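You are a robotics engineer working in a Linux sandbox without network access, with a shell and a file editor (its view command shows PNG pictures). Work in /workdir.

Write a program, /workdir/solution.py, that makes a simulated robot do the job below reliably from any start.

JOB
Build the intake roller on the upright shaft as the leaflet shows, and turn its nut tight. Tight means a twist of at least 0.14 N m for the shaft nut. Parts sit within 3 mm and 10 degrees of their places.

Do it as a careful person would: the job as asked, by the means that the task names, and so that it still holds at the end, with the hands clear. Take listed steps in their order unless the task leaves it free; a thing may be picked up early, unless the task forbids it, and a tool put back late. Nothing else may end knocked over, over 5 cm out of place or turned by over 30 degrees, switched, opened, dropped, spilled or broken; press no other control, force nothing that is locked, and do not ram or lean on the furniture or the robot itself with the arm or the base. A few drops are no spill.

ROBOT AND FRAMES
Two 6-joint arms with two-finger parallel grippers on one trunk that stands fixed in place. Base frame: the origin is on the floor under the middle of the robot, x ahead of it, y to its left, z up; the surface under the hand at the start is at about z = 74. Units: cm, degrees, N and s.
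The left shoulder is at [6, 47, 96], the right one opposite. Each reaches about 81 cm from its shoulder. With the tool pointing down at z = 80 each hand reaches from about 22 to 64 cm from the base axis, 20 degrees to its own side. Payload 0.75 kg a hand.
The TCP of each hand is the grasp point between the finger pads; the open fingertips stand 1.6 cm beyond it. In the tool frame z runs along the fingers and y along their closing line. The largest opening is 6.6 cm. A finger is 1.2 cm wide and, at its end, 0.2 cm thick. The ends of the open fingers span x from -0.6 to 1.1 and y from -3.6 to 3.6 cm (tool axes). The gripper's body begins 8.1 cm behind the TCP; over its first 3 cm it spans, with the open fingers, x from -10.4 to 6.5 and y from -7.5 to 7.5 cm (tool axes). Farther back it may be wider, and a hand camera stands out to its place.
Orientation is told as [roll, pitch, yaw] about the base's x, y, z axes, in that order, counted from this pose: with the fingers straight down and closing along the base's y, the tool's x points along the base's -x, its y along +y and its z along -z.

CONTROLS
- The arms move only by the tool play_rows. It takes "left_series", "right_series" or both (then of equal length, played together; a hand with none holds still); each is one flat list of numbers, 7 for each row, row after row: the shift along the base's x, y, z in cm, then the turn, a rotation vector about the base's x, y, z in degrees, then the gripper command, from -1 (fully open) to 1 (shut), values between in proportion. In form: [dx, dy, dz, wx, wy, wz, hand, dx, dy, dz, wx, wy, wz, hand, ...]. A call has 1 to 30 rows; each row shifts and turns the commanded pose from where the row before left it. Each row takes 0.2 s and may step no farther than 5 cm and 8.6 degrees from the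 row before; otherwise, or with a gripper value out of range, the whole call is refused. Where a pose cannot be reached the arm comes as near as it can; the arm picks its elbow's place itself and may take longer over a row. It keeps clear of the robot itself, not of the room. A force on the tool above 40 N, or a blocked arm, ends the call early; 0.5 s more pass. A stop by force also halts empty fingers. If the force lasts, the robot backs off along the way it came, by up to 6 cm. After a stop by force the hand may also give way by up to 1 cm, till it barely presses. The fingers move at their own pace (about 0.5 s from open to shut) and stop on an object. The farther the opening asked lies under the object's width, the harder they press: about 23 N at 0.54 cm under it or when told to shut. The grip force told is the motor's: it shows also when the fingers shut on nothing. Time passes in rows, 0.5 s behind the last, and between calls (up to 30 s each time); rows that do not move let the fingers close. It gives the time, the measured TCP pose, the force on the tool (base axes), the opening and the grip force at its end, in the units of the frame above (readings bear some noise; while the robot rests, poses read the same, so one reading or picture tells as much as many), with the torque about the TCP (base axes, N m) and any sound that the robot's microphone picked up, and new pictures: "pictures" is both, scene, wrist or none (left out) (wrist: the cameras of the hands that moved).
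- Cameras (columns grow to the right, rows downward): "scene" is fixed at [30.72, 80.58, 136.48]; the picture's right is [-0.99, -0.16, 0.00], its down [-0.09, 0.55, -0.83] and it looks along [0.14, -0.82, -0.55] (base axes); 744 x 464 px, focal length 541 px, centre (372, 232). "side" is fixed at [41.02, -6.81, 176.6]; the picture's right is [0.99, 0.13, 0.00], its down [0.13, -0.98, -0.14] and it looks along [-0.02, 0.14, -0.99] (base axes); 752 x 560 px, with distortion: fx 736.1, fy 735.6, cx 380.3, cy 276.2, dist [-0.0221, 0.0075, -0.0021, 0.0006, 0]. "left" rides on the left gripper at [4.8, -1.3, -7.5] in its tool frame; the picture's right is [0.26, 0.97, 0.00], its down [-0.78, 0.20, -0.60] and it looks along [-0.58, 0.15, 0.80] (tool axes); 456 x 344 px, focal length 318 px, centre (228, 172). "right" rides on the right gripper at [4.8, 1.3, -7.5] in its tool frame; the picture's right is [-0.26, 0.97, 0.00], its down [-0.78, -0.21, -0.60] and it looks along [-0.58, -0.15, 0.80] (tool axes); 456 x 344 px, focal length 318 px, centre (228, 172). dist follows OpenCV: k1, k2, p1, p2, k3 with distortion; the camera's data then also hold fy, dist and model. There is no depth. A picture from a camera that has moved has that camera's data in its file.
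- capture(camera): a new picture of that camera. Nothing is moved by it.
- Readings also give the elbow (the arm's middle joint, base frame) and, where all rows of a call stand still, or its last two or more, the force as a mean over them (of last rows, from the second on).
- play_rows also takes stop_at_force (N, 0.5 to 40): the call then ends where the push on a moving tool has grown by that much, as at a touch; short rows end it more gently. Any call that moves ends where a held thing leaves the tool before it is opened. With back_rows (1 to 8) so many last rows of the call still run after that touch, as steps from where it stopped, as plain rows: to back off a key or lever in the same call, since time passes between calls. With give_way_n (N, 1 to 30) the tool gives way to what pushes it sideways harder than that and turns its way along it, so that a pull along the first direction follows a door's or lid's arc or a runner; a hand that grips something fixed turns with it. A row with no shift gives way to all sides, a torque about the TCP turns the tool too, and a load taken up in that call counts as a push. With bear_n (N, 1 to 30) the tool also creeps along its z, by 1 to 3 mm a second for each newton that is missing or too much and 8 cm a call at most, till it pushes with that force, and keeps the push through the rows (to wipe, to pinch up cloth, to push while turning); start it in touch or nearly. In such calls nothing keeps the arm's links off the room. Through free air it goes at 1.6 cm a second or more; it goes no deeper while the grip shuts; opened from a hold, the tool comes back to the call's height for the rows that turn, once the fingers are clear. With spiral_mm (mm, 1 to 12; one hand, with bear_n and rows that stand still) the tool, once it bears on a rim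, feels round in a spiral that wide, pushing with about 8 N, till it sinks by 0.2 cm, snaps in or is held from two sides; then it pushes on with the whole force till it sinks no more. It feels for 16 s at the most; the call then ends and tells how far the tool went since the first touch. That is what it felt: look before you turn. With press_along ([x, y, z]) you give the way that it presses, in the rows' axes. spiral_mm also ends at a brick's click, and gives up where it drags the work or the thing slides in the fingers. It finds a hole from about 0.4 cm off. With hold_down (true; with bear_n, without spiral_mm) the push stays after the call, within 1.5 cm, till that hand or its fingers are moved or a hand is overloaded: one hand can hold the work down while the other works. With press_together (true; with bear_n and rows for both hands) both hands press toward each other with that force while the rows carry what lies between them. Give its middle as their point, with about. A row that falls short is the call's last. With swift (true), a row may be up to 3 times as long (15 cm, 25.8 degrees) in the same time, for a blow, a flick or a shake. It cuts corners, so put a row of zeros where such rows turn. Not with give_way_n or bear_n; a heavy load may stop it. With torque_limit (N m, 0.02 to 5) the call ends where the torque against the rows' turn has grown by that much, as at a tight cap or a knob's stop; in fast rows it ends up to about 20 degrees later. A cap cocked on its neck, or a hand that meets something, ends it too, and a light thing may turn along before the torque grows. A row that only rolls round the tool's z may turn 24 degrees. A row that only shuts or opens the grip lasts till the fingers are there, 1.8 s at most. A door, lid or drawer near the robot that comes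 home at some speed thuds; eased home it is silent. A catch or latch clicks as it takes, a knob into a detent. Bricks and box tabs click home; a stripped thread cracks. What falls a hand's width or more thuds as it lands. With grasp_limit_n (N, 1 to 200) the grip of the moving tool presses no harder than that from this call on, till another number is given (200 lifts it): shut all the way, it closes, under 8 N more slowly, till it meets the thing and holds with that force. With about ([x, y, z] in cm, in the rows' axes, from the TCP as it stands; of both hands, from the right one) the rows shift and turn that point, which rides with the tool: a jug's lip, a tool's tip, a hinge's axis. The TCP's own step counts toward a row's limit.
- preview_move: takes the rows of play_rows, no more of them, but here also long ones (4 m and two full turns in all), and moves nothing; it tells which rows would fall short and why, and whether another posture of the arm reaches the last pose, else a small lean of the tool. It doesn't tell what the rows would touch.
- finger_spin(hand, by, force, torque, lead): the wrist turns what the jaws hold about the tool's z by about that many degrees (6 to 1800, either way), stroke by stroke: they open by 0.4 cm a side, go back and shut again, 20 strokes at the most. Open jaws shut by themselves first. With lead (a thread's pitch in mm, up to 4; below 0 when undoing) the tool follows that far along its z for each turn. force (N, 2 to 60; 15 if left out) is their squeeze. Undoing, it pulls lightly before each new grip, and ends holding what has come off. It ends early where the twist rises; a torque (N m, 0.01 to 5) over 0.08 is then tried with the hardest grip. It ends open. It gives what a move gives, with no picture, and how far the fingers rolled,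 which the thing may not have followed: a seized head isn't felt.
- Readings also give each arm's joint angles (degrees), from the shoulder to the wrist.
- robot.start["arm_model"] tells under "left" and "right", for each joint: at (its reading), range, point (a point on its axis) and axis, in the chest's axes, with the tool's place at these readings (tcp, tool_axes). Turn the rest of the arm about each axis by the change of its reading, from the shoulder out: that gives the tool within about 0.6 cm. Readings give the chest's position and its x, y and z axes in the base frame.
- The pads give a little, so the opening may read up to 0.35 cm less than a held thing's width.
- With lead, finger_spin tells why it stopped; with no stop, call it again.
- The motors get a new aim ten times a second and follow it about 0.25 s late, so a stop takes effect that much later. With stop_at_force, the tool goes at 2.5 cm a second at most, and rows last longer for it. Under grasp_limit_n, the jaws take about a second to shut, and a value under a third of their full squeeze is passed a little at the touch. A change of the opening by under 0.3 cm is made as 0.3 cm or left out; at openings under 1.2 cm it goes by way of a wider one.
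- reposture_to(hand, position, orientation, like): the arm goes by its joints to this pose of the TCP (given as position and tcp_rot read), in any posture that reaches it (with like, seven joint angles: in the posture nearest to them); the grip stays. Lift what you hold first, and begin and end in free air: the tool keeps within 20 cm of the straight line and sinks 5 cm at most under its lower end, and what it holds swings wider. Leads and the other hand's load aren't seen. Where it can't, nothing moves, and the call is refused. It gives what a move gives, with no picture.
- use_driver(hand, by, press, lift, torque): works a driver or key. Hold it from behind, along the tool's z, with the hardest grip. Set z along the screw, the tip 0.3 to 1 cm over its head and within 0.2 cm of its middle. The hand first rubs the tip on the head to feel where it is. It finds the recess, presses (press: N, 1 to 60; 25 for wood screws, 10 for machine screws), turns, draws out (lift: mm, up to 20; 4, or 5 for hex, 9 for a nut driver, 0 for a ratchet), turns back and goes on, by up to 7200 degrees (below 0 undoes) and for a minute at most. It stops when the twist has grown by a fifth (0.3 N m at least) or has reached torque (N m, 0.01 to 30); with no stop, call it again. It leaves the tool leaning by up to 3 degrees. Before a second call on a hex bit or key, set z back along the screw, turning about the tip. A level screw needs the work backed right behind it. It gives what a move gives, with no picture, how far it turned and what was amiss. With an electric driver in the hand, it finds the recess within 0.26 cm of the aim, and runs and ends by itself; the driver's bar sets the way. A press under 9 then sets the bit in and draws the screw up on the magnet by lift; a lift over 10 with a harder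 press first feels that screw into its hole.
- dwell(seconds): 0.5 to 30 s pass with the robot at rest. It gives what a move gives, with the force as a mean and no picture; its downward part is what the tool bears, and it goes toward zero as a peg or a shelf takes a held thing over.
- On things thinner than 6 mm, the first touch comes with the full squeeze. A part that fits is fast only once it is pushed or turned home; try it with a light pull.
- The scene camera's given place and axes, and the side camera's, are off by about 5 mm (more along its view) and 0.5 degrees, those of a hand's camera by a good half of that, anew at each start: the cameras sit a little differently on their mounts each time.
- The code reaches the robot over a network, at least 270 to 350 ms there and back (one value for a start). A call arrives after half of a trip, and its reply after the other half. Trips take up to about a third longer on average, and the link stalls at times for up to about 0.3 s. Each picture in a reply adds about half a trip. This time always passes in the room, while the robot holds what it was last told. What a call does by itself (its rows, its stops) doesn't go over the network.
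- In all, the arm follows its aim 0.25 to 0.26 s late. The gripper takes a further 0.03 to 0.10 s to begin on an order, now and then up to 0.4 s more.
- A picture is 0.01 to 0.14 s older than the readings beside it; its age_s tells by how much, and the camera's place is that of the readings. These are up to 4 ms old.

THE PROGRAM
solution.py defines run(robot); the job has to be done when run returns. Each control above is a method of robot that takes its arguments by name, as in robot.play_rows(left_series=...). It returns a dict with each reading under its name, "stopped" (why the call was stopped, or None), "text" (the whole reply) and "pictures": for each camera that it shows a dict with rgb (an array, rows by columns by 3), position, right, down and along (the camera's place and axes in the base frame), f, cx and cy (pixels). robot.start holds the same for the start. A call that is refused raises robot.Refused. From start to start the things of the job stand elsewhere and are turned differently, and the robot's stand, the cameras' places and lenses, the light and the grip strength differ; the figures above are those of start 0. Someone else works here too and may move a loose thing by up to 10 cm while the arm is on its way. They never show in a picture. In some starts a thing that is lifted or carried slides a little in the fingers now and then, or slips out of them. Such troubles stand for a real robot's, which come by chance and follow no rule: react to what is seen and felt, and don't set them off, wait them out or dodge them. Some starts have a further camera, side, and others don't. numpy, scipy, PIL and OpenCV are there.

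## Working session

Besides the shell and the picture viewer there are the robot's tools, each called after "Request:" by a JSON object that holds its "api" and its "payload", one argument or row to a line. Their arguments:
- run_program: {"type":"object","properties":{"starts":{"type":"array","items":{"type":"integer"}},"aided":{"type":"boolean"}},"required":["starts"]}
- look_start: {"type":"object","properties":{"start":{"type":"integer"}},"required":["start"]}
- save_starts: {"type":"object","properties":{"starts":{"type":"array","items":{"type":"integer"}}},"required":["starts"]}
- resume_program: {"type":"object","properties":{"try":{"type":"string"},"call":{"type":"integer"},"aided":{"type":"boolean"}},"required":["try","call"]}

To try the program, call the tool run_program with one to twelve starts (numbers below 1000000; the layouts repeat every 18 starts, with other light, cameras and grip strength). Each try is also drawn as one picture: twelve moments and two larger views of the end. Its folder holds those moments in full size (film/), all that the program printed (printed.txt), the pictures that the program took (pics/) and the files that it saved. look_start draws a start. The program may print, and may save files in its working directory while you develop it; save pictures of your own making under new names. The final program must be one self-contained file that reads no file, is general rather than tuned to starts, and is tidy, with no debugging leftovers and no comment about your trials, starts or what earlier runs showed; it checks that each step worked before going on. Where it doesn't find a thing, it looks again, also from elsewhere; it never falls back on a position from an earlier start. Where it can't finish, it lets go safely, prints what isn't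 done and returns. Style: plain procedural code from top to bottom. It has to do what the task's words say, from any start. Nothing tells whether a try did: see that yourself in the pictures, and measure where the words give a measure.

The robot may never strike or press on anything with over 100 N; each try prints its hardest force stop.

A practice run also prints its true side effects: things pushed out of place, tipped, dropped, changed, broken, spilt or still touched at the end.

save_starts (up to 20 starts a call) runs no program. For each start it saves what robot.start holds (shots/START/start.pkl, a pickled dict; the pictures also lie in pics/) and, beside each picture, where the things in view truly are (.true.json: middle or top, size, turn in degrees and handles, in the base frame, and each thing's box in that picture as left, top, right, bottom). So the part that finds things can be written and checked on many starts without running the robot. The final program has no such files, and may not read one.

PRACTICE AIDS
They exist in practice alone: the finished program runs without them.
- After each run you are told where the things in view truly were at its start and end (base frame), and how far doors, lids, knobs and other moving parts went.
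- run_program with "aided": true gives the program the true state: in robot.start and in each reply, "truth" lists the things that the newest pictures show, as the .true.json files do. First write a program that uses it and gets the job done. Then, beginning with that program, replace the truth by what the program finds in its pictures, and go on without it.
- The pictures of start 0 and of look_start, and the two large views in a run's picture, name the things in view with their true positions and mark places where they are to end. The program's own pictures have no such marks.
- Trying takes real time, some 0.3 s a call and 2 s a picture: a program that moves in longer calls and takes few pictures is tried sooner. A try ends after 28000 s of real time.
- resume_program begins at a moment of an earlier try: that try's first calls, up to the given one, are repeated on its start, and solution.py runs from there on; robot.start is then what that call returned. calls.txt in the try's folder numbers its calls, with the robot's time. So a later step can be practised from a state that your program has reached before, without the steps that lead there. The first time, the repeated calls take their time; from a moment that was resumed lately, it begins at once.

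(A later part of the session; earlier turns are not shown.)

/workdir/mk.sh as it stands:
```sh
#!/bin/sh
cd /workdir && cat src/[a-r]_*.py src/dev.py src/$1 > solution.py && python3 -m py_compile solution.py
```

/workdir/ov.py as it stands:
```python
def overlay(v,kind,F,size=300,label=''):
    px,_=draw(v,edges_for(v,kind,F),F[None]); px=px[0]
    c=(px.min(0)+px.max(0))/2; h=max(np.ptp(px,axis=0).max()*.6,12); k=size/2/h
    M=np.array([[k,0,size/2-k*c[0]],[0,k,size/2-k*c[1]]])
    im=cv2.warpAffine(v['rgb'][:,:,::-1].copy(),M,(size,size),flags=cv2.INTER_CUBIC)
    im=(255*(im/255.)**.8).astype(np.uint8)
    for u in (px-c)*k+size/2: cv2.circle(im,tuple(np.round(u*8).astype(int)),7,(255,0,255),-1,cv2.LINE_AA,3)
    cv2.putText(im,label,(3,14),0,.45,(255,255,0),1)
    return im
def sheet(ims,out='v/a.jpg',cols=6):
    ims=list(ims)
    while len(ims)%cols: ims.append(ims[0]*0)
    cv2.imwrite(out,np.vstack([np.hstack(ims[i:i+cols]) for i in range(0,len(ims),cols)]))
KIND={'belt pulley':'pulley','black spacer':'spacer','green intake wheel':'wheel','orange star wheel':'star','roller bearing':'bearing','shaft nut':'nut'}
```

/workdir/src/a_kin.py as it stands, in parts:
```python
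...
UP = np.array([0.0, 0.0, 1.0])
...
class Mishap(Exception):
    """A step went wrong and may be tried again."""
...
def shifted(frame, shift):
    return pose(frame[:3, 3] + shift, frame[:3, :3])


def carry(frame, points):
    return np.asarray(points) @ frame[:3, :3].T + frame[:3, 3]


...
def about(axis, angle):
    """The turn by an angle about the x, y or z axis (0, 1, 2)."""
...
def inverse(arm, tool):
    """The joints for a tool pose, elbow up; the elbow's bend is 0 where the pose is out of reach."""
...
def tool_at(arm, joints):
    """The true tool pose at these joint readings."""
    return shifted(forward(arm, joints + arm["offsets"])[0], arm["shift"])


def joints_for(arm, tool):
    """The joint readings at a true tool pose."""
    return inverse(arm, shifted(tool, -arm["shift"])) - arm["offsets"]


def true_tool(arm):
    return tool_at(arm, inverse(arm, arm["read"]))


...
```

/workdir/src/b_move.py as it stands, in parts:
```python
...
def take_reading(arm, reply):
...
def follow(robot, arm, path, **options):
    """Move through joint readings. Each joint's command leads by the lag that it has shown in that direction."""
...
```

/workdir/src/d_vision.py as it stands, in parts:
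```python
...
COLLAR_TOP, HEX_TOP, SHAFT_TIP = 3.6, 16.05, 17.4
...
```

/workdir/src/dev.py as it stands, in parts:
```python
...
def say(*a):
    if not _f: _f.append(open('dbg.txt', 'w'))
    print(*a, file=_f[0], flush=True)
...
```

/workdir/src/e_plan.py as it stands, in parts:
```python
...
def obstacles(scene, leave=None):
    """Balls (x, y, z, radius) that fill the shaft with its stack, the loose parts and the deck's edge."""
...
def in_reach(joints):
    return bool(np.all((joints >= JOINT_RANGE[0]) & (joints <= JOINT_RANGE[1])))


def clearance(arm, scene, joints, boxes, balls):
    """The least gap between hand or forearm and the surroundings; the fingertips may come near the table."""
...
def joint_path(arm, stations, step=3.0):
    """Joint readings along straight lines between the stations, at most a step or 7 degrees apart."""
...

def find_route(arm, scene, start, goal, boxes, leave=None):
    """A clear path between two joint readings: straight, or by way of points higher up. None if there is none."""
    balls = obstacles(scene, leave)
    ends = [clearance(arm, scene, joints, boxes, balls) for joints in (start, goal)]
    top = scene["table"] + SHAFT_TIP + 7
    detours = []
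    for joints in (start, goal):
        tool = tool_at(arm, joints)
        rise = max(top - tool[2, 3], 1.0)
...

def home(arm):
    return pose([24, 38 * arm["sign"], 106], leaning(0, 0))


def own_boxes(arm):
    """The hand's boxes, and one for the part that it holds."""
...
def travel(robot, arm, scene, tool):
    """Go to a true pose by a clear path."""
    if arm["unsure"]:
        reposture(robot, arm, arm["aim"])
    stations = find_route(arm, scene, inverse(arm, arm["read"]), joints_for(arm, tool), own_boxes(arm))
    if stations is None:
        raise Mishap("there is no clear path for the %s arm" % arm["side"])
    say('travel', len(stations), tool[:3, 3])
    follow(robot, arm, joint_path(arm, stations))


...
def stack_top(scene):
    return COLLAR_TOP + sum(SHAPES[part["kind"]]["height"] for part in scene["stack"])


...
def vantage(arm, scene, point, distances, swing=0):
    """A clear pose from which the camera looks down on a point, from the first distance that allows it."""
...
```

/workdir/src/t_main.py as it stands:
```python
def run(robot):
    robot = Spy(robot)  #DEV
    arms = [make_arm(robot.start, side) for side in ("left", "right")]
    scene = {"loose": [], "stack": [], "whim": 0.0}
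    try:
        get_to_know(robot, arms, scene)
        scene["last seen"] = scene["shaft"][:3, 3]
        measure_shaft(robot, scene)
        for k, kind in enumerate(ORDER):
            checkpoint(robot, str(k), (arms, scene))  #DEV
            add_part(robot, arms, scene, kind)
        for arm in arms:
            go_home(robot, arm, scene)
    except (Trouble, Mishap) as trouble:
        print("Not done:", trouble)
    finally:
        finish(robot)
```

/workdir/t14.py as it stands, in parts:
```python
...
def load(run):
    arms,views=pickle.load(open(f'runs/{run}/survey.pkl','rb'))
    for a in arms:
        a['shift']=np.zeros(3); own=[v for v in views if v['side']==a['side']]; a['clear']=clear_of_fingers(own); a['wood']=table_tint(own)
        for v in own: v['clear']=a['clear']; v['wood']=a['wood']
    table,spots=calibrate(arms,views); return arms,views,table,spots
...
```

Request:
{"api": "run_program", "payload": {
  "starts": [12]
}}

```text
start 12: the program ran to its end; ended at 281 s after 180 calls; force stops 0; side effects: none; picture: runs/018_start12/film.png
truly, at the start (base frame, cm): belt pulley middle [35.7, 1.3, 74.8], turned -31.0 degrees; black spacer middle [57.8, -14.0, 74.8], turned -94.0 degrees; green intake wheel middle [42.0, 29.5, 75.0], turned -66.0 degrees; black spacer middle [55.8, 20.8, 74.8], turned 97.0 degrees; orange star wheel middle [30.9, 11.8, 74.7], turned -75.0 degrees; black spacer middle [50.6, 18.9, 74.8], turned -70.0 degrees; green intake wheel middle [29.0, 34.6, 75.0], turned 164.0 degrees; roller bearing middle [43.5, 18.2, 74.4], turned 5.0 degrees; shaft nut middle [39.0, -12.4, 74.7], turned 5.0 degrees; roller shaft middle [46.0, 8.0, 83.0], turned -90.0 degrees; output carrier middle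 [39.5, 46.0, 75.8], turned -50.0 degrees; cover nut middle [32.0, 50.0, 74.8], turned -90.0 degrees; worn wheel middle [43.0, -32.0, 75.7], turned -90.0 degrees; output bearing middle [40.0, 54.5, 74.5], turned -90.0 degrees
truly, at the end (base frame, cm): belt pulley middle [46.0, 8.0, 78.4], turned -30.0 degrees; black spacer middle [57.8, -14.0, 74.8], turned -94.0 degrees; green intake wheel middle [46.0, 8.0, 81.9], turned -90.0 degrees; black spacer middle [55.8, 20.8, 74.8], turned 97.0 degrees; orange star wheel middle [30.9, 11.8, 74.7], turned -75.0 degrees; black spacer middle [46.0, 8.0, 80.1], turned -106.0 degrees; green intake wheel middle [29.0, 34.6, 75.0], turned 164.0 degrees; roller bearing middle [43.5, 18.2, 74.4], turned 5.0 degrees; shaft nut middle [39.0, -12.4, 74.7], turned 5.0 degrees; roller shaft middle [46.0, 8.0, 83.0], turned -90.0 degrees; roller leaflet middle [72.2, 9.6, 87.3], turned -87.0 degrees; axle nut middle [47.0, -47.0, 82.4], turned -90.0 degrees; red fork leg middle [47.0, -49.2, 81.2], turned -89.0 degrees; worn wheel middle [43.0, -32.0, 75.7], turned -90.0 degrees; new wheel middle [47.0, -47.0, 78.9], turned -90.0 degrees; output carrier middle [39.5, 46.0, 75.8], turned -50.0 degrees
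Trying again: there is no clear path for the left arm.
Trying again: there is no clear path for the left arm.
Trying again: there is no clear path for the left arm.
Trying again: there is no clear path for the left arm.
Trying again: there is no clear path for the left arm.
Trying again: there is no clear path for the left arm.
Trying again: there is no clear path for the left arm.
Trying again: there is no clear path for the left arm.
Trying again: there is no clear path for the left arm.
Trying again: there is no clear path for the left arm.
Trying again: there is no clear path for the left arm.
Not done: the wheel could not be put in its place
```

```bash
cd /workdir && grep -v steer runs/018_start12/dbg.txt | cut -c1-230 | head -90
```

```text
table 74.22566061336322 1874 (array([ 0.15, -0.08, -0.1 , -2.46, -0.12,  2.5 ]), array([-0.01,  0.13,  0.09]), array([-0.33,  0.1 ,  0.23])) (array([-0.29, -0.3 ,  0.36, -1.21,  2.51,  0.19]), array([ 0.01, -0.13, -0.09]), array([
plate 0.66 [45.65  7.47 74.22] 0.69
  blob wheel 0.66 [41.8  28.99 74.29] 0.89
  blob wheel 0.63 [28.87 34.27 74.31] 0.96
  blob star 0.66 [30.48 11.41 74.21] 0.97
  blob pulley 0.84 [35.2   0.91 74.16] 0.92
  blob pulley 0.56 [39.39 45.21 74.24] 0.41
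  blob pulley 0.2 [18.9  31.13 74.23] 0.35
  blob nut 0.85 [ 38.33 -12.88  74.15] 0.88
  blob spacer 0.51 [55.51 20.18 74.28] 0.78
  blob spacer 0.49 [50.25 18.4  74.28] 0.75
  blob spacer 0.43 [ 57.09 -14.64  74.24] 0.58
  blob spacer 0.33 [19.93 32.61 74.23] 0.46
  blob spacer 0.3 [50.66 45.03 74.31] 0.43
  blob spacer 0.23 [51.14 45.87 74.19] 0.33
  blob spacer 0.23 [52.45 47.98 74.21] 0.38
  blob spacer 0.21 [48.16 48.38 74.19] 0.38
  blob bearing 0.55 [43.16 17.75 74.22] 0.86
  blob bearing 0.26 [38.35 46.14 74.23] 0.35
  blob bearing 0.22 [18.67 31.09 74.23] 0.28
  blob bearing 0.17 [19.95 48.24 74.23] 0.22
back [61.72 -0.05] bare 367 found [('wheel', 28.9, 34.3), ('wheel', 41.8, 29.0), ('star', 30.5, 11.4), ('pulley', 35.2, 0.9), ('nut', 38.3, -12.9), ('spacer', 55.5, 20.2), ('spacer', 50.2, 18.4), ('spacer', 57.1, -14.6), ('bearing
travel 2 [44.85  8.27 95.23]
travel 2 [45.73  8.55 95.27]
travel 2 [44.5   8.61 94.62]
travel 2 [44.57  7.39 95.27]
travel 2 [45.05  8.66 95.04]
travel 2 [44.46  8.06 95.04]
shaft [-0.09 -0.06  0.19] [45.56  7.42 74.41] -30.48193286499307 0.7085427135678392
nut lean [(13, -5), (13, -10), (13, -15), (13, -20), (13, -25), (13, -30), (13, -35), (13, -40)]
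CHECKPOINT 0 56
PICK pulley left -60 10
travel 4 [35.1   1.09 80.16]
see pulley [ 0.08 -0.08 -0.06] 0.93 colour 0.87
see pulley [-0.01  0.   -0.04] 0.89 colour 0.92
see pulley [-0.02 -0.08  0.01] 0.91 colour 0.92
load pulley tight [-0.01  0.01  0.01] 0.81 wide [-0.03  0.01  0.03] [-0.37 -0.51 -0.61] 0.83 held [ 0.32 -0.09  2.03] 4.15
travel 3 [45.61  7.5  95.87]
load pulley tight [-0.   -0.01  0.  ] 0.87 wide [-0.01 -0.01  0.01] [ 0.14 -0.16 -0.06] 0.86 held [ 0.31 -0.08  2.03] 4.15
load pulley tight [0. 0. 0.] 0.85 wide [-0.    0.    0.01] [-0.08 -0.03  0.1 ] 0.87 held [ 0.31 -0.09  2.04] 4.15
load pulley tight [0.   0.   0.01] 0.9 wide [-0.01  0.01  0.02] [-0.1  -0.   -0.16] 0.89 held [ 0.31 -0.09  2.04] 4.15
entered 15.157746963494034
release 8.06187328458401 3.6
travel 3 [45.73 10.49 81.95]
on shaft? pulley colour at expected 0.72 115
on shaft [ 0.03 -0.02 -0.18] 0.79
CHECKPOINT 1 92
PICK spacer left -12 10
travel 3 [50.04 18.44 80.27]
see spacer [ 0.12 -0.07 -0.07] 0.93 colour 0.44
see spacer [ 0.01 -0.   -0.1 ] 0.93 colour 0.33
see spacer [ 0.04 -0.15 -0.03] 0.91 colour 0.31
load spacer tight [-0.  0. -0.] 0.82 wide [-0.01  0.   -0.  ] [-0.17 -0.25  0.49] 0.83 held [ 0.33 -0.05  2.22] 2.09
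travel 3 [45.57  7.51 96.05]
load spacer tight [ 0.05 -0.01  0.06] 0.85 wide [ 0.02 -0.    0.15] [ 0.08  0.17 -0.23] 0.84 held [ 0.33 -0.05  2.21] 2.09
load spacer tight [-0.    0.    0.02] 0.88 wide [-0.04  0.01  0.1 ] [ 0.12  0.17 -0.33] 0.88 held [ 0.38 -0.06  2.27] 2.09
load spacer tight [-0.01 -0.    0.02] 0.8 wide [-0.03  0.    0.08] [ 0.18  0.56 -0.51] 0.79 held [ 0.38 -0.06  2.3 ] 2.09
entered 15.251185856281978
release 8.14760585865102 5.3
travel 3 [44.16  8.69 84.52]
on shaft? spacer colour at expected 0.34 8
on shaft [ 0.03  0.01 -0.17] 0.63
CHECKPOINT 2 128
PICK wheel left -21 10
travel 3 [41.64 29.05 80.29]
see wheel [ 0.08 -0.05 -0.01] 0.83 colour 0.67
see wheel [ 0.01  0.02 -0.01] 0.83 colour 0.64
see wheel [ 0.1  -0.21 -0.01] 0.71 colour 0.58
load wheel tight [-0.02  0.    0.02] 0.79 wide [-0.04  0.01  0.04] [ 0.06 -0.72  0.19] 0.78 held [ 0.18 -0.08  1.9 ] 5.0
travel 3 [45.5   7.59 95.73]
load wheel tight [-0.01 -0.    0.01] 0.78 wide [-0.02  0.    0.02] [ 0.01 -0.2   0.11] 0.8 held [ 0.16 -0.07  1.92] 5.0
load wheel tight [-0.  0.  0.] 0.78 wide [-0.01  0.    0.01] [-0.06 -0.1   0.06] 0.79 held [ 0.15 -0.07  1.93] 5.0
load wheel tight [-0.  0.  0.] 0.76 wide [-0.  0.  0.] [-0.03 -0.01 -0.03] 0.77 held [ 0.15 -0.07  1.94] 5.0
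entered 15.187655778459117
release 9.358941597802456 6.9
MISHAP there is no clear path for the left arm
MISHAP there is no clear path for the left arm
MISHAP there is no clear path for the left arm
MISHAP there is no clear path for the left arm
MISHAP there is no clear path for the left arm
MISHAP there is no clear path for the left arm
MISHAP there is no clear path for the left arm
MISHAP there is no clear path for the left arm
MISHAP there is no clear path for the left arm
MISHAP there is no clear path for the left arm
MISHAP there is no clear path for the left arm
```

```bash
cd /workdir && cat dv.py && ls runs/018_start12 && cat > t15.py <<'E'
exec(open('dv.py').read())
import pickle
run='runs/018_start12/'
arms,scene=pickle.load(open(run+'ck_2.pkl','rb'))
log=pickle.load(open(run+'log.pkl','rb'))
arm=scene['builder']
take_reading(arm,log[-1][2])
scene['loose']=[p for p in scene['loose'] if not (p['kind']=='wheel' and p['frame'][0,3]>40)]
print(true_tool(arm), arm['width'])
seat=stack_top(scene)
tool=vantage(arm,scene,carry(scene['shaft'],(seat+1)*UP),(13,16,19,22,25,28),0)
print(tool)
balls=obstacles(scene); boxes=own_boxes(arm)
start,goal=inverse(arm,arm['read']),joints_for(arm,tool)
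print(start,goal,[clearance(arm,scene,q,boxes,balls) for q in (start,goal)])
print(find_route(arm,scene,start,goal,boxes))
for j in (start,goal):
    t=tool_at(arm,j)
    q=joints_for(arm,shifted(t,max(scene['table']+SHAFT_TIP+7-t[2,3],1)*UP))
    print(q,in_reach(q),np.array([clearance(arm,scene,x,boxes,balls) for x in joint_path(arm,[j,q],1.5)]))
E
python3 t15.py
```

```text
import pickle,sys,time,glob,re
import numpy as np,cv2
for f in sorted(glob.glob('/workdir/src/[a-r]_*.py')): exec(compile(open(f).read(),f,'exec'))
np.set_printoptions(precision=2,suppress=True,linewidth=200)
def say(*a): pass
KEEP=[]
exec(open('/workdir/ov.py').read())
calls.txt
ck_0.pkl
ck_1.pkl
ck_2.pkl
dbg.txt
film
film.png
keep.pkl
log.pkl
pics
printed.txt
solution.py
survey.pkl
[[-0.68  0.72  0.13 45.84]
 [ 0.71  0.69 -0.13  7.82]
 [-0.18  0.01 -0.98 96.15]
 [ 0.    0.    0.    1.  ]] 6.6
[[-0.7   0.71  0.12 44.64]
 [ 0.7   0.71 -0.12  8.2 ]
 [-0.17  0.   -0.98 86.39]
 [ 0.    0.    0.    1.  ]]
[-44.83  46.88  45.68   2.66  77.07  -1.11] [-45.36  49.18  60.58   2.5   60.53  -2.72] [np.float64(3.6130808825515066), np.float64(2.456106842237193)]
None
[-44.83  46.88  40.95   2.66  81.81  -1.1 ] True [4.6  5.68]
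[-45.36  44.44  45.09   2.49  80.76  -2.71] True [2.46 2.46 2.45 2.45 2.5  2.96 3.81 4.88 6.06]
```

```bash
cd /workdir && python3 - <<'E'
p='src/e_plan.py'
s=open(p).read()
a=s.index("def find_route"); b=s.index("def home(arm)")
s=s[:a]+'''def find_route(arm, scene, start, goal, boxes, margin):
    """Stations between two joint readings that keep a margin: straight, or by points higher up. None if there are none."""
    balls = obstacles(scene)
    ends = [clearance(arm, scene, joints, boxes, balls) for joints in (start, goal)]
    top = scene["table"] + SHAFT_TIP + 7
    detours = []
    for joints in (start, goal):
        tool = tool_at(arm, joints)
        rise = max(top - tool[2, 3], 1.0)
        shifts = [rise * UP] + [rise * UP + far * about(2, way)[:, 0] for far in (5, 10) for way in range(0, 360, 45)]
        detours.append([q for q in (joints_for(arm, shifted(tool, shift)) for shift in shifts) if in_reach(q)])

    def clear(stations):
        for joints in joint_path(arm, stations, 1.5):
            wanted = min([margin] + [gap - 0.2 + 0.04 * margin * np.linalg.norm(joints - end)
                                     for gap, end in zip(ends, (start, goal))])
            if clearance(arm, scene, joints, boxes, balls) < wanted:
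                return False
        return True

    if clear([start, goal]):
        return [start, goal]
    out = next((q for q in detours[0] if clear([start, q])), None)
    back = next((q for q in detours[1] if clear([q, goal])), None)
    for vias in ([out], [back], [out, back], [out, joints_for(arm, home(arm)), back]):
        if all(via is not None for via in vias) and clear([start, *vias, goal]):
            return [start, *vias, goal]
    return None


'''+s[b:]
s=s.replace('''    stations = find_route(arm, scene, inverse(arm, arm["read"]), joints_for(arm, tool), own_boxes(arm))
    if stations is None:
        raise Mishap("there is no clear path for the %s arm" % arm["side"])
    say('travel', len(stations), tool[:3, 3])
    follow(robot, arm, joint_path(arm, stations))
''','''    for margin in (2.4, 1.5, 0.6):
        stations = find_route(arm, scene, inverse(arm, arm["read"]), joints_for(arm, tool), own_boxes(arm), margin)
        if stations is not None:
            say('travel', len(stations), margin, tool[:3, 3])
            return follow(robot, arm, joint_path(arm, stations))
    raise Mishap("there is no clear path for the %s arm" % arm["side"])
''')
open(p,'w').write(s)
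E
./mk.sh t_main.py
```

```text
(no output)
```

Request:
{"api": "run_program", "payload": {
  "starts": [0]
}}

```text
start 0: the program ran to its end; ended at 1139 s after 687 calls; force stops 0; side effects: none; picture: runs/019_start0/film.png
truly, at the start (base frame, cm): belt pulley middle [39.5, 0.5, 74.8], turned -178.0 degrees; black spacer middle [29.9, 10.8, 74.8], turned 72.0 degrees; green intake wheel middle [47.5, 20.9, 75.0], turned 156.0 degrees; black spacer middle [56.9, 36.2, 74.8], turned -22.0 degrees; orange star wheel middle [48.3, -15.5, 74.7], turned -85.0 degrees; black spacer middle [56.2, 31.5, 74.8], turned 69.0 degrees; green intake wheel middle [58.0, 6.0, 75.0], turned 90.0 degrees; roller bearing middle [49.8, -5.3, 74.4], turned -108.0 degrees; shaft nut middle [26.1, 6.1, 74.7], turned 123.0 degrees; roller shaft middle [46.0, 8.0, 83.0], turned -90.0 degrees; worn wheel middle [43.0, -32.0, 75.7], turned -90.0 degrees; output carrier middle [39.5, 46.0, 75.8], turned -50.0 degrees; cover nut middle [32.0, 50.0, 74.8], turned -90.0 degrees; axle nut middle [47.0, -47.0, 82.4], turned -90.0 degrees
truly, at the end (base frame, cm): belt pulley middle [46.0, 8.0, 78.4], turned 143.0 degrees; black spacer middle [46.0, 8.0, 86.6], turned 102.0 degrees; green intake wheel middle [46.0, 8.0, 81.9], turned 143.0 degrees; black spacer middle [46.0, 8.0, 80.1], turned -1.0 degrees; orange star wheel middle [46.0, 8.0, 85.2], turned -36.0 degrees; black spacer middle [46.0, 8.0, 83.7], turned 32.0 degrees; green intake wheel middle [46.0, 8.0, 88.4], turned 145.0 degrees; roller bearing middle [46.0, 8.0, 89.9], turned -155.0 degrees; shaft nut middle [46.0, 8.0, 91.2], turned -96.0 degrees; axle nut middle [47.0, -47.0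, 82.4], turned -90.0 degrees; cover nut middle [32.0, 50.0, 74.8], turned -90.0 degrees; red fork leg middle [47.0, -49.2, 81.2], turned -89.0 degrees; output carrier middle [39.5, 46.0, 75.8], turned -50.0 degrees; worn wheel middle [43.0, -32.0, 75.7], turned -90.0 degrees; new wheel middle [47.0, -47.0, 78.9], turned -90.0 degrees; gearbox cover middle [51.0, 49.5, 74.4], turned -95.0 degrees
Trying again: the right arm was stopped.
Trying again: the left arm was stopped.
Trying again: the left arm was stopped.
Trying again: the left arm was stopped.
The nut bears a twist of 0.18 N m.
```

```bash
cd /workdir; grep -v steer runs/019_start0/dbg.txt | grep -v "^  blob\|^see\|^load\|^travel" | cut -c1-200 | head -190
```

```text
table 74.1415379107413 2413 (array([ 0.26, -0.07, -0.16, -2.7 ,  1.23, -0.38]), array([0.04, 0.13, 0.11]), array([-0.07,  0.02,  0.34])) (array([ 0.45,  0.17, -0.43, -2.66,  4.46,  2.28]), array([-0.0
plate 0.68 [45.3   7.55 74.15] 0.69
back [63.39  0.1 ] bare 369 found [('wheel', 46.9, 20.5), ('wheel', 57.2, 5.5), ('star', 47.3, -16.0), ('pulley', 38.7, 0.1), ('nut', 25.3, 5.9), ('spacer', 29.2, 10.5), ('spacer', 55.7, 31.0), ('spac
shaft [-0.07 -0.03  0.12] [45.24  7.52 74.27] -30.543787763357894 0.703150912106136
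nut lean [(13, -5), (13, -10), (13, -15), (13, -20), (13, -25), (13, -30), (13, -35), (13, -40)]
CHECKPOINT 0 56
PICK pulley left 1 10
entered 15.326493664624039
release 9.385953057322894 3.6
on shaft? pulley colour at expected 0.76 133
on shaft [ 0.01  0.03 -0.13] 0.74
CHECKPOINT 1 91
PICK spacer left -74 10
entered 15.244064536462119
release 8.133614011178565 5.3
on shaft? spacer colour at expected 0.29 7
on shaft [ 0.02 -0.01 -0.17] 0.61
CHECKPOINT 2 127
PICK wheel left -40 10
entered 15.286918084182375
release 9.458007279709449 6.9
on shaft? wheel colour at expected 0.51 44
on shaft [ 0.02  0.03 -0.14] 0.66
CHECKPOINT 3 161
PICK spacer left -13 10
entered 15.157917194549285
release 9.000321780779942 8.9
on shaft? spacer colour at expected 0.29 8
on shaft [ 0.01 -0.02 -0.15] 0.62
CHECKPOINT 4 196
PICK star right 5 0
SET DOWN star [32.3   1.75 74.14]
PICK star left -50 10
entered 15.258051056504073
release 10.664127850133994 10.5
on shaft? star colour at expected 0.60 34
on shaft [-0.02  0.02 -0.15] 0.59
CHECKPOINT 5 251
PICK spacer left -87 10
entered 15.24057147965614
release 12.102521798836705 11.9
on shaft? spacer colour at expected 0.28 7
on shaft [ 0.02  0.01 -0.2 ] 0.66
CHECKPOINT 6 284
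PICK wheel left -76 30
entered 15.26943780155112
release 13.725112197027144 13.5
on shaft? wheel colour at expected 0.57 34
on shaft [-0.01 -0.01 -0.19] 0.78
CHECKPOINT 7 316
PICK bearing right 40 10
SET DOWN bearing [34.7   4.15 74.14]
STOPPED stopped in row 13 (right hand): the held thing left the tool; the commanded pose is now the measured one ['heard: thud', 'stopped in row 13 (right hand): the held thing left the tool; the comm
MISHAP the right arm was stopped
PICK bearing left 0 25
entered 15.431374200173934
release 15.431374200173934 15.5
on shaft? bearing colour at expected 0.31 16
on shaft [ 0.    0.01 -0.16] 0.84
CHECKPOINT 8 366
PICK nut left -75 10
STOPPED None []
MISHAP the left arm was stopped
PICK nut left -105 10
nut set [-0.02 -0.05 -0.02] 21
on shaft? nut colour at expected 0.89 27
on shaft [ 0.    0.01 -0.08] 0.85
nut at [-0.01  0.   17.09] 0.67
  turned 30 twist 0.01 err [-0.35  0.37 -2.87] 2.51
  turned 60 twist 0.00 err [-0.45 -0.12 -2.55] 2.51
  turned 90 twist 0.02 err [-0.26 -0.32 -2.41] 2.51
  turned 120 twist 0.01 err [-0.55 -0.48 -2.06] 2.51
  turned 150 twist 0.05 err [ 0.35 -0.21  3.05] 2.51
  turned 180 twist 0.01 err [ 0.16 -0.72  3.11] 2.51
  turned 210 twist 0.05 err [ 0.45 -2.88 -0.29] 2.51
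  turned 240 twist 0.01 err [-0.46 -3.24 -0.27] 2.51
  turned 270 twist 0.01 err [ 0.44 -0.21  0.23] 2.46
  turned 300 twist 0.05 err [ 0.36 -0.9   0.35] 2.46
  turned 330 twist 0.03 err [ 0.14 -2.38  0.59] 2.46
  turned 360 twist 0.02 err [-0.26 -2.36  0.31] 2.48
nut at [-0.01 -0.   16.99] 0.69
  turned 390 twist 0.04 err [ 0.74 -0.41  0.99] 2.48
  turned 420 twist 0.04 err [ 0.56 -0.99  0.7 ] 2.48
  turned 450 twist 0.01 err [-0.06 -1.58  1.04] 2.48
  turned 480 twist 0.01 err [-0.36 -1.66  1.27] 2.48
  turned 510 twist 0.02 err [ 0.94 -0.62  0.5 ] 2.51
  turned 540 twist -0.00 err [ 0.56 -1.12  0.84] 2.51
  turned 570 twist 0.02 err [-0.97 -0.69  0.45] 2.51
  turned 600 twist 0.03 err [-1.27 -1.05  0.82] 2.51
  turned 630 twist 0.01 err [ 0.83 -0.82  0.97] 2.46
  turned 660 twist 0.04 err [ 0.25 -1.7   0.9 ] 2.46
  turned 690 twist 0.03 err [-0.07 -0.71  1.47] 2.46
  turned 720 twist -0.01 err [-0.67 -1.16  1.22] 2.46
nut at [-0.01 -0.   16.86] 0.58
  turned 750 twist 0.03 err [ 0.33 -1.19  0.98] 2.48
  turned 780 twist 0.00 err [ 0.04 -1.59  0.94] 2.48
  turned 810 twist 0.01 err [-1.08 -1.47  1.16] 2.48
  turned 840 twist -0.03 err [-0.58 -1.26  1.3 ] 2.48
  turned 870 twist -0.01 err [ 0.43 -0.81 -0.11] 2.48
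  turned 900 twist 0.00 err [-0.16 -1.5   0.03] 2.48
  turned 930 twist -0.00 err [-0.68 -0.8   0.28] 2.48
  turned 960 twist 0.04 err [-0.87 -0.76  0.15] 2.48
  turned 990 twist 0.06 err [ 0.43 -1.02 -0.1 ] 2.46
  turned 1020 twist 0.02 err [ 0.23 -1.32  0.04] 2.46
  turned 1050 twist -0.02 err [-0.59 -0.7   0.27] 2.46
  turned 1080 twist 0.05 err [-0.39 -0.66  0.36] 2.46
nut at [-0.01 -0.   16.7 ] 0.63
  turned 1110 twist 0.05 err [ 0.12 -1.02 -0.45] 2.48
  turned 1140 twist 0.05 err [ 0.44 -1.02 -0.22] 2.48
  turned 1170 twist 0.03 err [-0.39 -0.51 -0.08] 2.48
  turned 1200 twist 0.04 err [-0.08 -0.17  0.01] 2.48
  turned 1230 twist -0.00 err [ 0.92 -1.01  0.59] 2.46
  turned 1260 twist -0.00 err [ 0.33 -1.8   0.54] 2.46
  turned 1290 twist 0.01 err [-0.6  -1.68  0.77] 2.46
  turned 1320 twist 0.00 err [-0.88 -1.26  0.89] 2.46
  turned 1350 twist 0.00 err [ 0.81 -1.32 -0.  ] 2.48
  turned 1380 twist -0.02 err [ 1.03 -2.11  0.24] 2.48
  turned 1410 twist 0.01 err [-0.8  -1.18  0.25] 2.48
  turned 1440 twist -0.00 err [-1.08 -0.85  0.14] 2.48
nut at [-0.   -0.   16.63] 0.67
  turned 1470 twist 0.04 err [ 1.02 -0.92  0.64] 2.51
  turned 1500 twist -0.01 err [ 0.32 -1.8   0.87] 2.51
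  turned 1530 twist 0.01 err [-0.29 -0.9   0.93] 2.51
  turned 1560 twist 0.04 err [-0.49 -1.16  1.02] 2.51
  turned 1590 twist 0.04 err [ 0.91 -1.12  1.12] 2.48
  turned 1620 twist 0.02 err [ 0.42 -1.89  1.04] 2.48
  turned 1650 twist 0.00 err [-0.5  -1.38  0.97] 2.48
  turned 1680 twist 0.01 err [-0.7  -1.53  1.25] 2.48
  turned 1710 twist 0.01 err [ 1.1  -1.43  0.82] 2.48
  turned 1740 twist 0.04 err [ 0.72 -1.1   1.12] 2.48
  turned 1770 twist 0.01 err [ 0.   -0.5   1.19] 2.48
  turned 1800 twist -0.00 err [-0.19 -1.05  1.46] 2.48
nut at [-0.01 -0.   16.48] 0.64
  turned 1830 twist 0.02 err [ 1.11 -1.32  0.65] 2.51
  turned 1860 twist 0.00 err [ 0.7  -2.4   0.79] 2.51
  turned 1890 twist 0.00 err [-0.31 -1.28  1.01] 2.51
  turned 1920 twist 0.04 err [-0.7  -1.24  0.69] 2.51
  turned 1950 twist 0.01 err [ 1.2  -1.43  0.85] 2.48
  turned 1980 twist 0.00 err [ 1.1  -1.9   0.76] 2.48
  turned 2010 twist 0.09 err [ 0.1  -0.81  0.93] 2.48
  turned 2040 twist 0.20 err [-0.6  -1.45  0.82] 2.48
  turned 2070 twist 0.07 err [ 4.42 -0.76  0.23] 2.38
STOPPED stopped in row 4 (left hand): the held thing left the tool; the commanded pose is now the measured one ['stopped in row 4 (left hand): the held thing left the tool; the commanded pose is now t
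MISHAP the left arm was stopped
on shaft? nut colour at expected 0.52 27
on shaft [-0.    0.01 -0.77] 0.83
nut at [-0.01  0.   16.43] 0.73
  turned 30 twist 0.20 err [-0.08  0.16  0.43] 2.48
  turned 60 twist 0.14 err [ 0.22 -0.03  0.12] 2.48
  turned 90 twist 0.17 err [ 0.02 -0.14  0.43] 2.48
  turned 120 twist 0.20 err [ 0.12 -0.02 -0.11] 2.48
  turned 150 twist 0.17 err [ 0.01 -0.31  0.49] 2.48
  turned 180 twist 0.10 err [-0.2   0.07  2.12] 2.48
  turned 210 twist 0.07 err [ 1.34 -1.33  1.75] 2.38
STOPPED stopped in row 4 (left hand): the held thing left the tool; the commanded pose is now the measured one ['stopped in row 4 (left hand): the held thing left the tool; the commanded pose is now t
MISHAP the left arm was stopped
on shaft? nut colour at expected 0.59 27
on shaft [-0.01 -0.01 -0.74] 0.75
nut at [-0.   -0.01 16.42] 0.66
  turned 30 twist 0.12 err [-0.08 -0.12  0.49] 2.48
  turned 60 twist 0.12 err [-0.18  0.07  0.2 ] 2.48
  turned 90 twist 0.18 err [-0.69 -0.03 -0.18] 2.48
  turned 120 twist 0.14 err [-0.19 -0.13 -0.58] 2.48
  turned 150 twist 0.13 err [-0.59 -0.03 -0.28] 2.48
  turned 180 twist 0.13 err [ 0.02 -0.22  0.29] 2.48
  turned 210 twist 0.13 err [-0.39 -0.2   1.45] 2.48
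  turned 240 twist 0.15 err [-0.4  -0.23 -0.88] 2.48
  turned 270 twist 0.14 err [ 0.01 -0.43  0.52] 2.48
  turned 300 twist 0.17 err [ 0.3  -0.34  0.13] 2.48
  turned 330 twist 0.11 err [ 0.2  -0.33  0.61] 2.48
  turned 360 twist 0.16 err [-0.6  -0.24  0.19] 2.48
nut at [-0.01  0.   16.42] 0.67
  turned 390 twist 0.14 err [-0.09 -0.32  1.12] 2.48
nut at [-0.02  0.   16.4 ] 0.64
```

View /workdir/runs/019_start0/film.png

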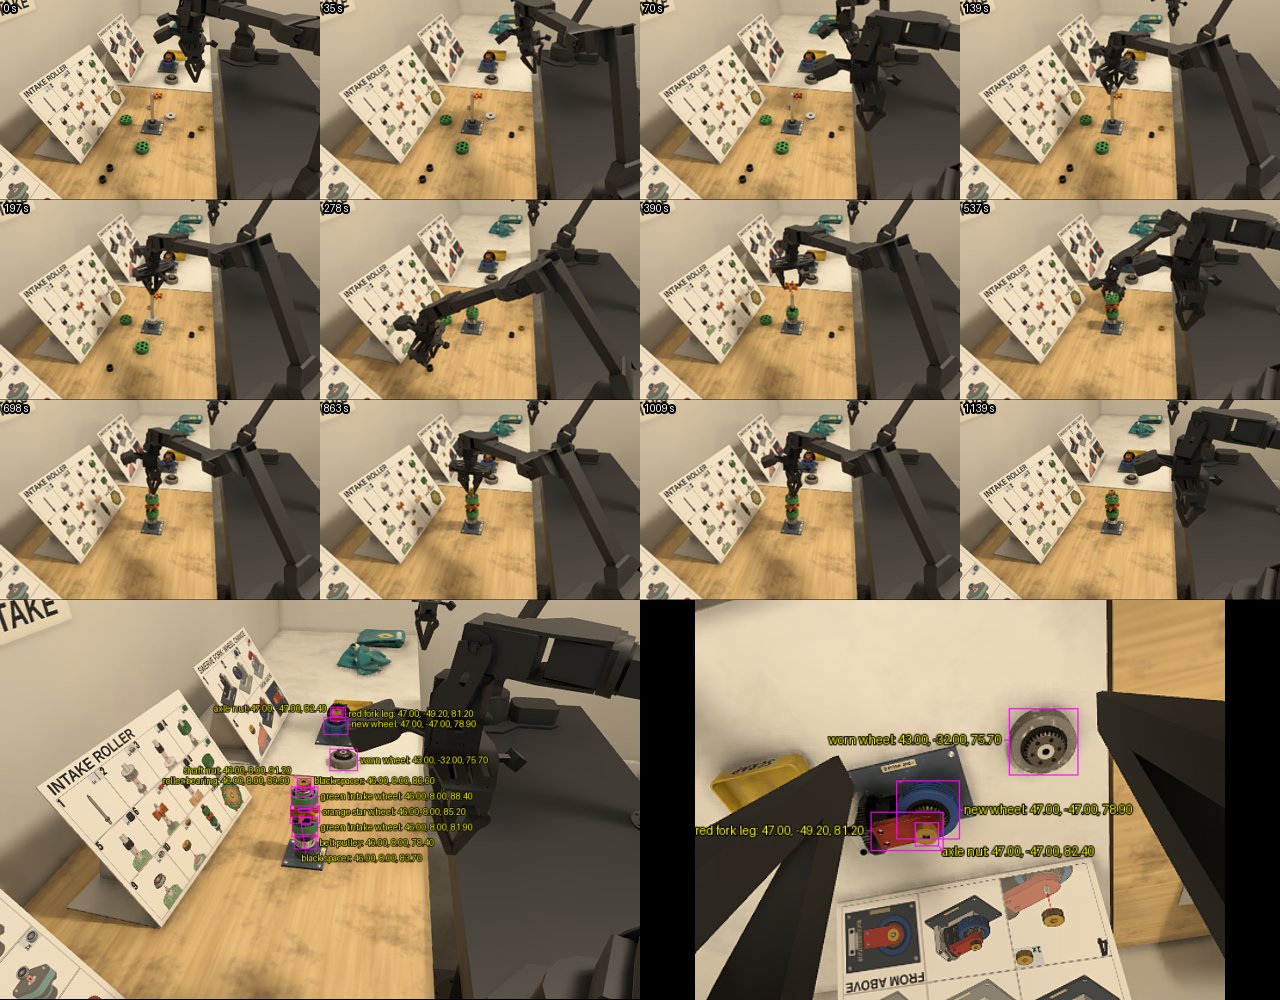

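```bash
cd /workdir && ls -la --time-style=full-iso runs/019_start0/ | cut -c24-; ls -la --time-style=full-iso runs/019_start0/pics | awk 'NR%24==4' | cut -c24-; head -5 runs/019_start0/calls.txt; ls -la --time-style=full-iso runs/018_start12/ | cut -c24-
```

```text
nt     4096 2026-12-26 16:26:03.536460263 +0000 .
nt     4096 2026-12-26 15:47:35.628375911 +0000 ..
nt    15058 1970-01-01 00:00:00.000000000 +0000 calls.txt
nt   327738 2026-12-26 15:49:39.024991102 +0000 ck_0.pkl
nt   327739 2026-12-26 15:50:44.504620889 +0000 ck_1.pkl
nt   327740 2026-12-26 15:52:02.676627760 +0000 ck_2.pkl
nt   327740 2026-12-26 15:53:17.017228949 +0000 ck_3.pkl
nt   327740 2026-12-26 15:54:33.065103566 +0000 ck_4.pkl
nt   327734 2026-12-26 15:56:53.084900560 +0000 ck_5.pkl
nt   327740 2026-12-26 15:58:19.440195543 +0000 ck_6.pkl
nt   327743 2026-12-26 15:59:48.703263423 +0000 ck_7.pkl
nt   327736 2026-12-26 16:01:45.396704277 +0000 ck_8.pkl
nt    51549 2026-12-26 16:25:17.788458591 +0000 dbg.txt
nt     4096 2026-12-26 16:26:03.476460261 +0000 film
nt  1504617 1970-01-01 00:00:00.000000000 +0000 film.png
nt 55601997 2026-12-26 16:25:22.040458746 +0000 keep.pkl
nt 62127476 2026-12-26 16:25:22.108458749 +0000 log.pkl
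nt    12288 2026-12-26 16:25:16.235856945 +0000 pics
nt      196 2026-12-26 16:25:17.780458591 +0000 printed.txt
nt    67077 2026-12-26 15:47:35.639284007 +0000 solution.py
nt  9739385 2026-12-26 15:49:01.656379055 +0000 survey.pkl
t    193 1970-01-01 00:00:00.000000000 +0000 000_left.json
t    194 1970-01-01 00:00:00.000000000 +0000 025_left.json
t    197 1970-01-01 00:00:00.000000000 +0000 059_left.json
t    194 1970-01-01 00:00:00.000000000 +0000 102_left.json
t    197 1970-01-01 00:00:00.000000000 +0000 165_left.json
t    197 1970-01-01 00:00:00.000000000 +0000 219_left.json
t    197 1970-01-01 00:00:00.000000000 +0000 274_left.json
t    195 1970-01-01 00:00:00.000000000 +0000 330_left.json
t    196 1970-01-01 00:00:00.000000000 +0000 382_left.json
t    198 1970-01-01 00:00:00.000000000 +0000 435_left.json
t    197 1970-01-01 00:00:00.000000000 +0000 623_left.json
1 1.6 s reposture_to
2 3.8 s reposture_to
3 5.1 s play_rows
4 6.1 s play_rows
5 7.9 s play_rows

nt     4096 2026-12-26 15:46:21.828373213 +0000 .
nt     4096 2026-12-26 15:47:35.628375911 +0000 ..
nt     3798 1970-01-01 00:00:00.000000000 +0000 calls.txt
nt   327690 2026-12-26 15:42:45.970221582 +0000 ck_0.pkl
nt   327691 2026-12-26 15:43:33.314267010 +0000 ck_1.pkl
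nt   327692 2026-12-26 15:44:39.101257909 +0000 ck_2.pkl
nt    13651 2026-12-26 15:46:07.212372679 +0000 dbg.txt
nt     4096 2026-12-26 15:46:21.788373212 +0000 film
nt  1603010 1970-01-01 00:00:00.000000000 +0000 film.png
nt 15706644 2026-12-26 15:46:07.220372680 +0000 keep.pkl
nt 26692827 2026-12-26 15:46:07.232372680 +0000 log.pkl
nt     4096 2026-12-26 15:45:28.082017050 +0000 pics
nt      655 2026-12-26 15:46:07.212372679 +0000 printed.txt
nt    67001 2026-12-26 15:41:11.233079509 +0000 solution.py
nt  9739385 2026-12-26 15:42:22.477973873 +0000 survey.pkl
```

```bash
cd /workdir && grep -n -B14 -A12 "STOPPED stopped in row 13" runs/019_start0/dbg.txt | cut -c1-250; grep -n -B8 -A6 "STOPPED None" runs/019_start0/dbg.txt | cut -c1-250
```

```text
306-PICK bearing right 40 10
307-travel 2 2.4 [48.77 -5.96 80.07]
308-see bearing [0.01 0.01 0.03] 0.8 colour 0.42
309-  steer [-0.17  0.72 -0.56  0.19 -0.45 -0.38] left [ 0.14 -0.01 -0.5   0.13  0.4   0.27] mm [-0.34  2.17  2.64] F [-4.7 -4.1  1.4] bend 45
310-  steer [ 0.14  1.66 -0.16  0.11 -1.61  0.3 ] left [-0.11  0.01 -0.18  0.15  0.17  0.09] mm [ 0.71 -0.23  0.78] F [-3.5 -3.3  1.6] bend 45
311-see bearing [0.01 0.01 0.02] 0.78 colour 0.40
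312-  steer [-0.11  0.28 -0.12  0.15 -0.16  0.09] left [ 0.02  0.11  0.06 -0.06  0.23  0.15] mm [-1.06 -1.05 -1.59] F [-1.1 -0.6  2.1] bend 45
313-  steer [ 0.02  0.7   0.1  -0.06 -0.4   0.16] left [ 0.01  0.01 -0.01 -0.06  0.1   0.07] mm [-0.23 -0.27 -0.15] F [-2.  -0.9  2. ] bend 45
314-  steer [ 0.01  0.52 -0.   -0.07 -0.41  0.08] left [ 0.03  0.08 -0.04 -0.05  0.07  0.  ] mm [-0.3  -0.1  -0.65] F [-1.4 -1.8  1.2] bend 45
315-see bearing [0.1  0.02 0.02] 0.76 colour 0.34
316-  steer [ 0.   -3.77 -0.64  0.04  4.41 -0.08] left [ 0.03 -0.14  0.22  0.05  0.13 -0.26] mm [-1.13 -0.51  0.19] F [ 5.6  5.9 -2.9] bend 45
317-load bearing tight [-0.    0.   -0.01] 0.77 wide [ 0.01  0.02 -0.03] [-1.08 -0.58  0.11] 0.78 held [0.08 0.01 1.93] 2.73
318-SET DOWN bearing [34.7   4.15 74.14]
319-travel 3 2.4 [34.63  3.92 80.05]
320:STOPPED stopped in row 13 (right hand): the held thing left the tool; the commanded pose is now the measured one ['heard: thud', 'stopped in row 13 (right hand): the held thing left the tool; the commanded pose is now the measured one']
321-MISHAP the right arm was stopped
322-travel 2 2.4 [33.27 -5.59 88.88]
323-  blob bearing 0.64 [41.8  -2.04 74.15] 0.87
324-travel 2 2.4 [ 24. -38. 106.]
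325-PICK bearing left 0 25
326-travel 3 2.4 [41.13 -2.04 80.2 ]
327-see bearing [ 0.06  0.06 -0.02] 0.89 colour 0.37
328-  steer [ 0.16  0.43  0.5  -0.15 -1.05  0.04] left [ 0.13 -0.34  0.4  -0.27 -0.27  0.33] mm [0.14 0.58 1.07] F [-0.9  0.4  1.2] bend 45
329-  steer [ 0.13  1.47  0.48  0.25 -1.96 -0.64] left [-0.05 -0.01  0.    0.01 -0.21  0.02] mm [-0.22 -1.03  0.17] F [ 0.9 -1.4  1.3] bend 46
330-see bearing [-0.03 -0.01 -0.04] 0.87 colour 0.36
331-  steer [-0.08  0.24 -0.04  0.07 -0.38 -0.12] left [ 0.17  0.14 -0.22 -0.14  0.23  0.25] mm [ 1.23  1.08 -0.53] F [ 0.6 -0.9  2.8] bend 46
332-  steer [ 0.17  0.78 -0.28  0.03 -0.29 -0.06] left [ 0.04  0.02 -0.32 -0.22  0.51  0.03] mm [0.14 0.32 1.14] F [ 0.6 -1.4  1.9] bend 46
357-PICK nut left -75 10
358-travel 3 2.4 [25.27  6.13 80.13]
359-see nut [0.06 0.   0.  ] 0.87 colour 0.15
360-  steer [ 0.28  1.    0.2  -0.08 -1.12  0.27] left [ 0.04 -0.03  0.17  0.07 -0.07 -0.29] mm [ 0.02  0.96 -0.49] F [-0.9  0.2  1.4] bend 92
361-  steer [ 0.04  1.79  0.36 -0.09 -2.07 -0.1 ] left [ 0.04  0.07  0.03 -0.09 -0.02 -0.  ] mm [-0.04  0.37 -0.65] F [ 0.6 -0.3  2.1] bend 93
362-see nut [ 0.01  0.01 -0.01] 0.85 colour 0.80
363-  steer [ 0.05  1.    0.01 -0.18 -0.93  0.11] left [ 0.02  0.01 -0.02 -0.15  0.09  0.06] mm [-0.19  0.12 -0.04] F [0.  0.2 3.1] bend 93
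364-  steer [ 0.02  0.82  0.   -0.23 -0.74  0.15] left [ 0.04  0.06  0.05 -0.3  -0.13  0.32] mm [-0.28 -0.01 -0.63] F [-0.7 -0.4  2.4] bend 93
365:STOPPED None []
366-MISHAP the left arm was stopped
367-PICK nut left -105 10
368-travel 2 2.4 [25.47  6.14 80.13]
369-see nut [-0.02 -0.02  0.01] 0.85 colour 0.31
370-  steer [-0.11  1.    0.2   0.83 -0.89 -0.35] left [ 0.    0.08  0.18 -0.06 -0.2  -0.17] mm [-0.39  0.63 -1.3 ] F [-0.5  3.1  0.7] bend 90
371-  steer [ 0.    1.85  0.37 -0.48 -2.14  0.38] left [ 0.12  0.16  0.34  0.48  0.47 -0.26] mm [-0.59  4.89 -3.05] F [ 0.8 -0.2  2.4] bend 90
```

```bash
cd /workdir && ls -ld --time-style=full-iso runs/00[1-7]*/solution.py runs/00[1-7]*/printed.txt | cut -c30-; python3 - <<'E'
import pickle
log=pickle.load(open('runs/019_start0/log.pkl','rb'))
for i,(n,kw,r) in enumerate(log):
    if 'out of reach' in r['text'] or r.get('stopped'):
        print(i,n,[l for l in r['text'].split('\n') if 'reach' in l or 'stopped' in l or 'heard' in l])
E
sed -n 367,385p runs/019_start0/dbg.txt | cut -c1-220
```

```text
8 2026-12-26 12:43:50.819972963 +0000 runs/003_start0/printed.txt
5 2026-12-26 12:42:45.592813325 +0000 runs/003_start0/solution.py
9 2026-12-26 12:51:48.665285345 +0000 runs/004_start0/printed.txt
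0 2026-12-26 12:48:05.965986659 +0000 runs/004_start0/solution.py
0 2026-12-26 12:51:55.208145095 +0000 runs/004_start18/printed.txt
0 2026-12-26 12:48:10.936701223 +0000 runs/004_start18/solution.py
0 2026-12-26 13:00:29.890110968 +0000 runs/006_start0/printed.txt
4 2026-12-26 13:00:29.371708759 +0000 runs/006_start0/solution.py
0 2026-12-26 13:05:36.261742397 +0000 runs/007_start12/printed.txt
2 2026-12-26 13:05:35.745444448 +0000 runs/007_start12/solution.py
330 play_rows ['heard: thud', 'stopped in row 13 (right hand): the held thing left the tool; the commanded pose is now the measured one']
374 play_rows ["left hand out of reach, approached as far as the arm can: row 1 (row 1: the arm would meet the robot's body; short by 0.5 cm and 0.0 degrees)"]
562 play_rows ['stopped in row 4 (left hand): the held thing left the tool; the commanded pose is now the measured one']
607 play_rows ['stopped in row 4 (left hand): the held thing left the tool; the commanded pose is now the measured one']
PICK nut left -105 10
travel 2 2.4 [25.47  6.14 80.13]
see nut [-0.02 -0.02  0.01] 0.85 colour 0.31
  steer [-0.11  1.    0.2   0.83 -0.89 -0.35] left [ 0.    0.08  0.18 -0.06 -0.2  -0.17] mm [-0.39  0.63 -1.3 ] F [-0.5  3.1  0.7] bend 90
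  steer [ 0.    1.85  0.37 -0.48 -2.14  0.38] left [ 0.12  0.16  0.34  0.48  0.47 -0.26] mm [-0.59  4.89 -3.05] F [ 0.8 -0.2  2.4] bend 90
see nut [0. 0. 0.] 0.75 colour 0.56
  steer [ 0.16  1.03  0.4   0.13 -0.51  0.16] left [ 0.09 -0.15  0.38  0.36  0.03 -0.22] mm [ 0.17  2.82 -0.57] F [-0.7  1.2  2.4] bend 90
  steer [ 0.09  0.65  0.4   0.17 -0.77  0.03] left [-0.16 -0.15 -0.03  0.45  0.09 -0.26] mm [-0.22 -0.36  1.13] F [-0.4  0.6  1.4] bend 90
  steer [-0.16  0.52 -0.03  0.28 -0.57 -0.05] left [-0.12  0.14 -0.16  0.11  0.16 -0.12] mm [-0.7  -0.41 -0.52] F [ 0.6 -0.8  1.3] bend 90
see nut [-0.03  0.    0.02] 0.84 colour 0.89
  steer [-0.   -5.14 -0.41  1.24  5.46 -1.61] left [ 0.07  0.14 -0.43 -0.21  0.17  0.23] mm [ 1.01 -1.82  0.83] F [ 0.3 -0.6 -4.9] bend 90
load nut tight [ 0.   -0.   -0.01] 0.8 wide [ 0.04 -0.01 -0.06] [-0.04  0.27  0.1 ] 0.74 held [ 0.13 -0.    1.96] 2.48
travel 4 2.4 [45.05  7.41 95.61]
load nut tight [ 0.02 -0.01  0.01] 0.69 wide [-0.01  0.    0.07] [ 0.03  0.43 -0.1 ] 0.74 held [ 0.13 -0.    1.95] 2.48
  steer [ 0.17 -0.62  1.13  0.12 -1.35 -0.37] left [-0.09 -0.33  0.2   0.01 -0.22 -0.09] mm [-0.51 -0.74  2.17] F [ 3.7 -5.5 -1.1] bend 34
  steer [-0.09 -0.37  1.22  0.02 -1.19 -0.27] left [-0.08 -0.04 -0.01 -0.04 -0.04  0.15] mm [-0.52 -0.76  0.39] F [ 8.  -9.5  0.8] bend 35
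  steer [-0.08 -0.05  0.96 -0.03 -0.99 -0.02] left [ 0.04 -0.1   0.48 -0.05 -0.52  0.31] mm [ 0.28  0.01 -1.61] F [ 5.6 -5.8 -0.7] bend 36
load nut tight [0. 0. 0.] 0.74 wide [-0.01  0.01  0.02] [-0.06  0.38  0.19] 0.75 held [ 0.15 -0.02  1.96] 2.48
  steer [ 0.01 -0.13  1.35  0.08 -1.29  0.03] left [-0.02 -0.05 -0.07  0.08  0.09  0.01] mm [0.04 0.08 0.91] F [ 8.1 -8.9  0.6] bend 37
```

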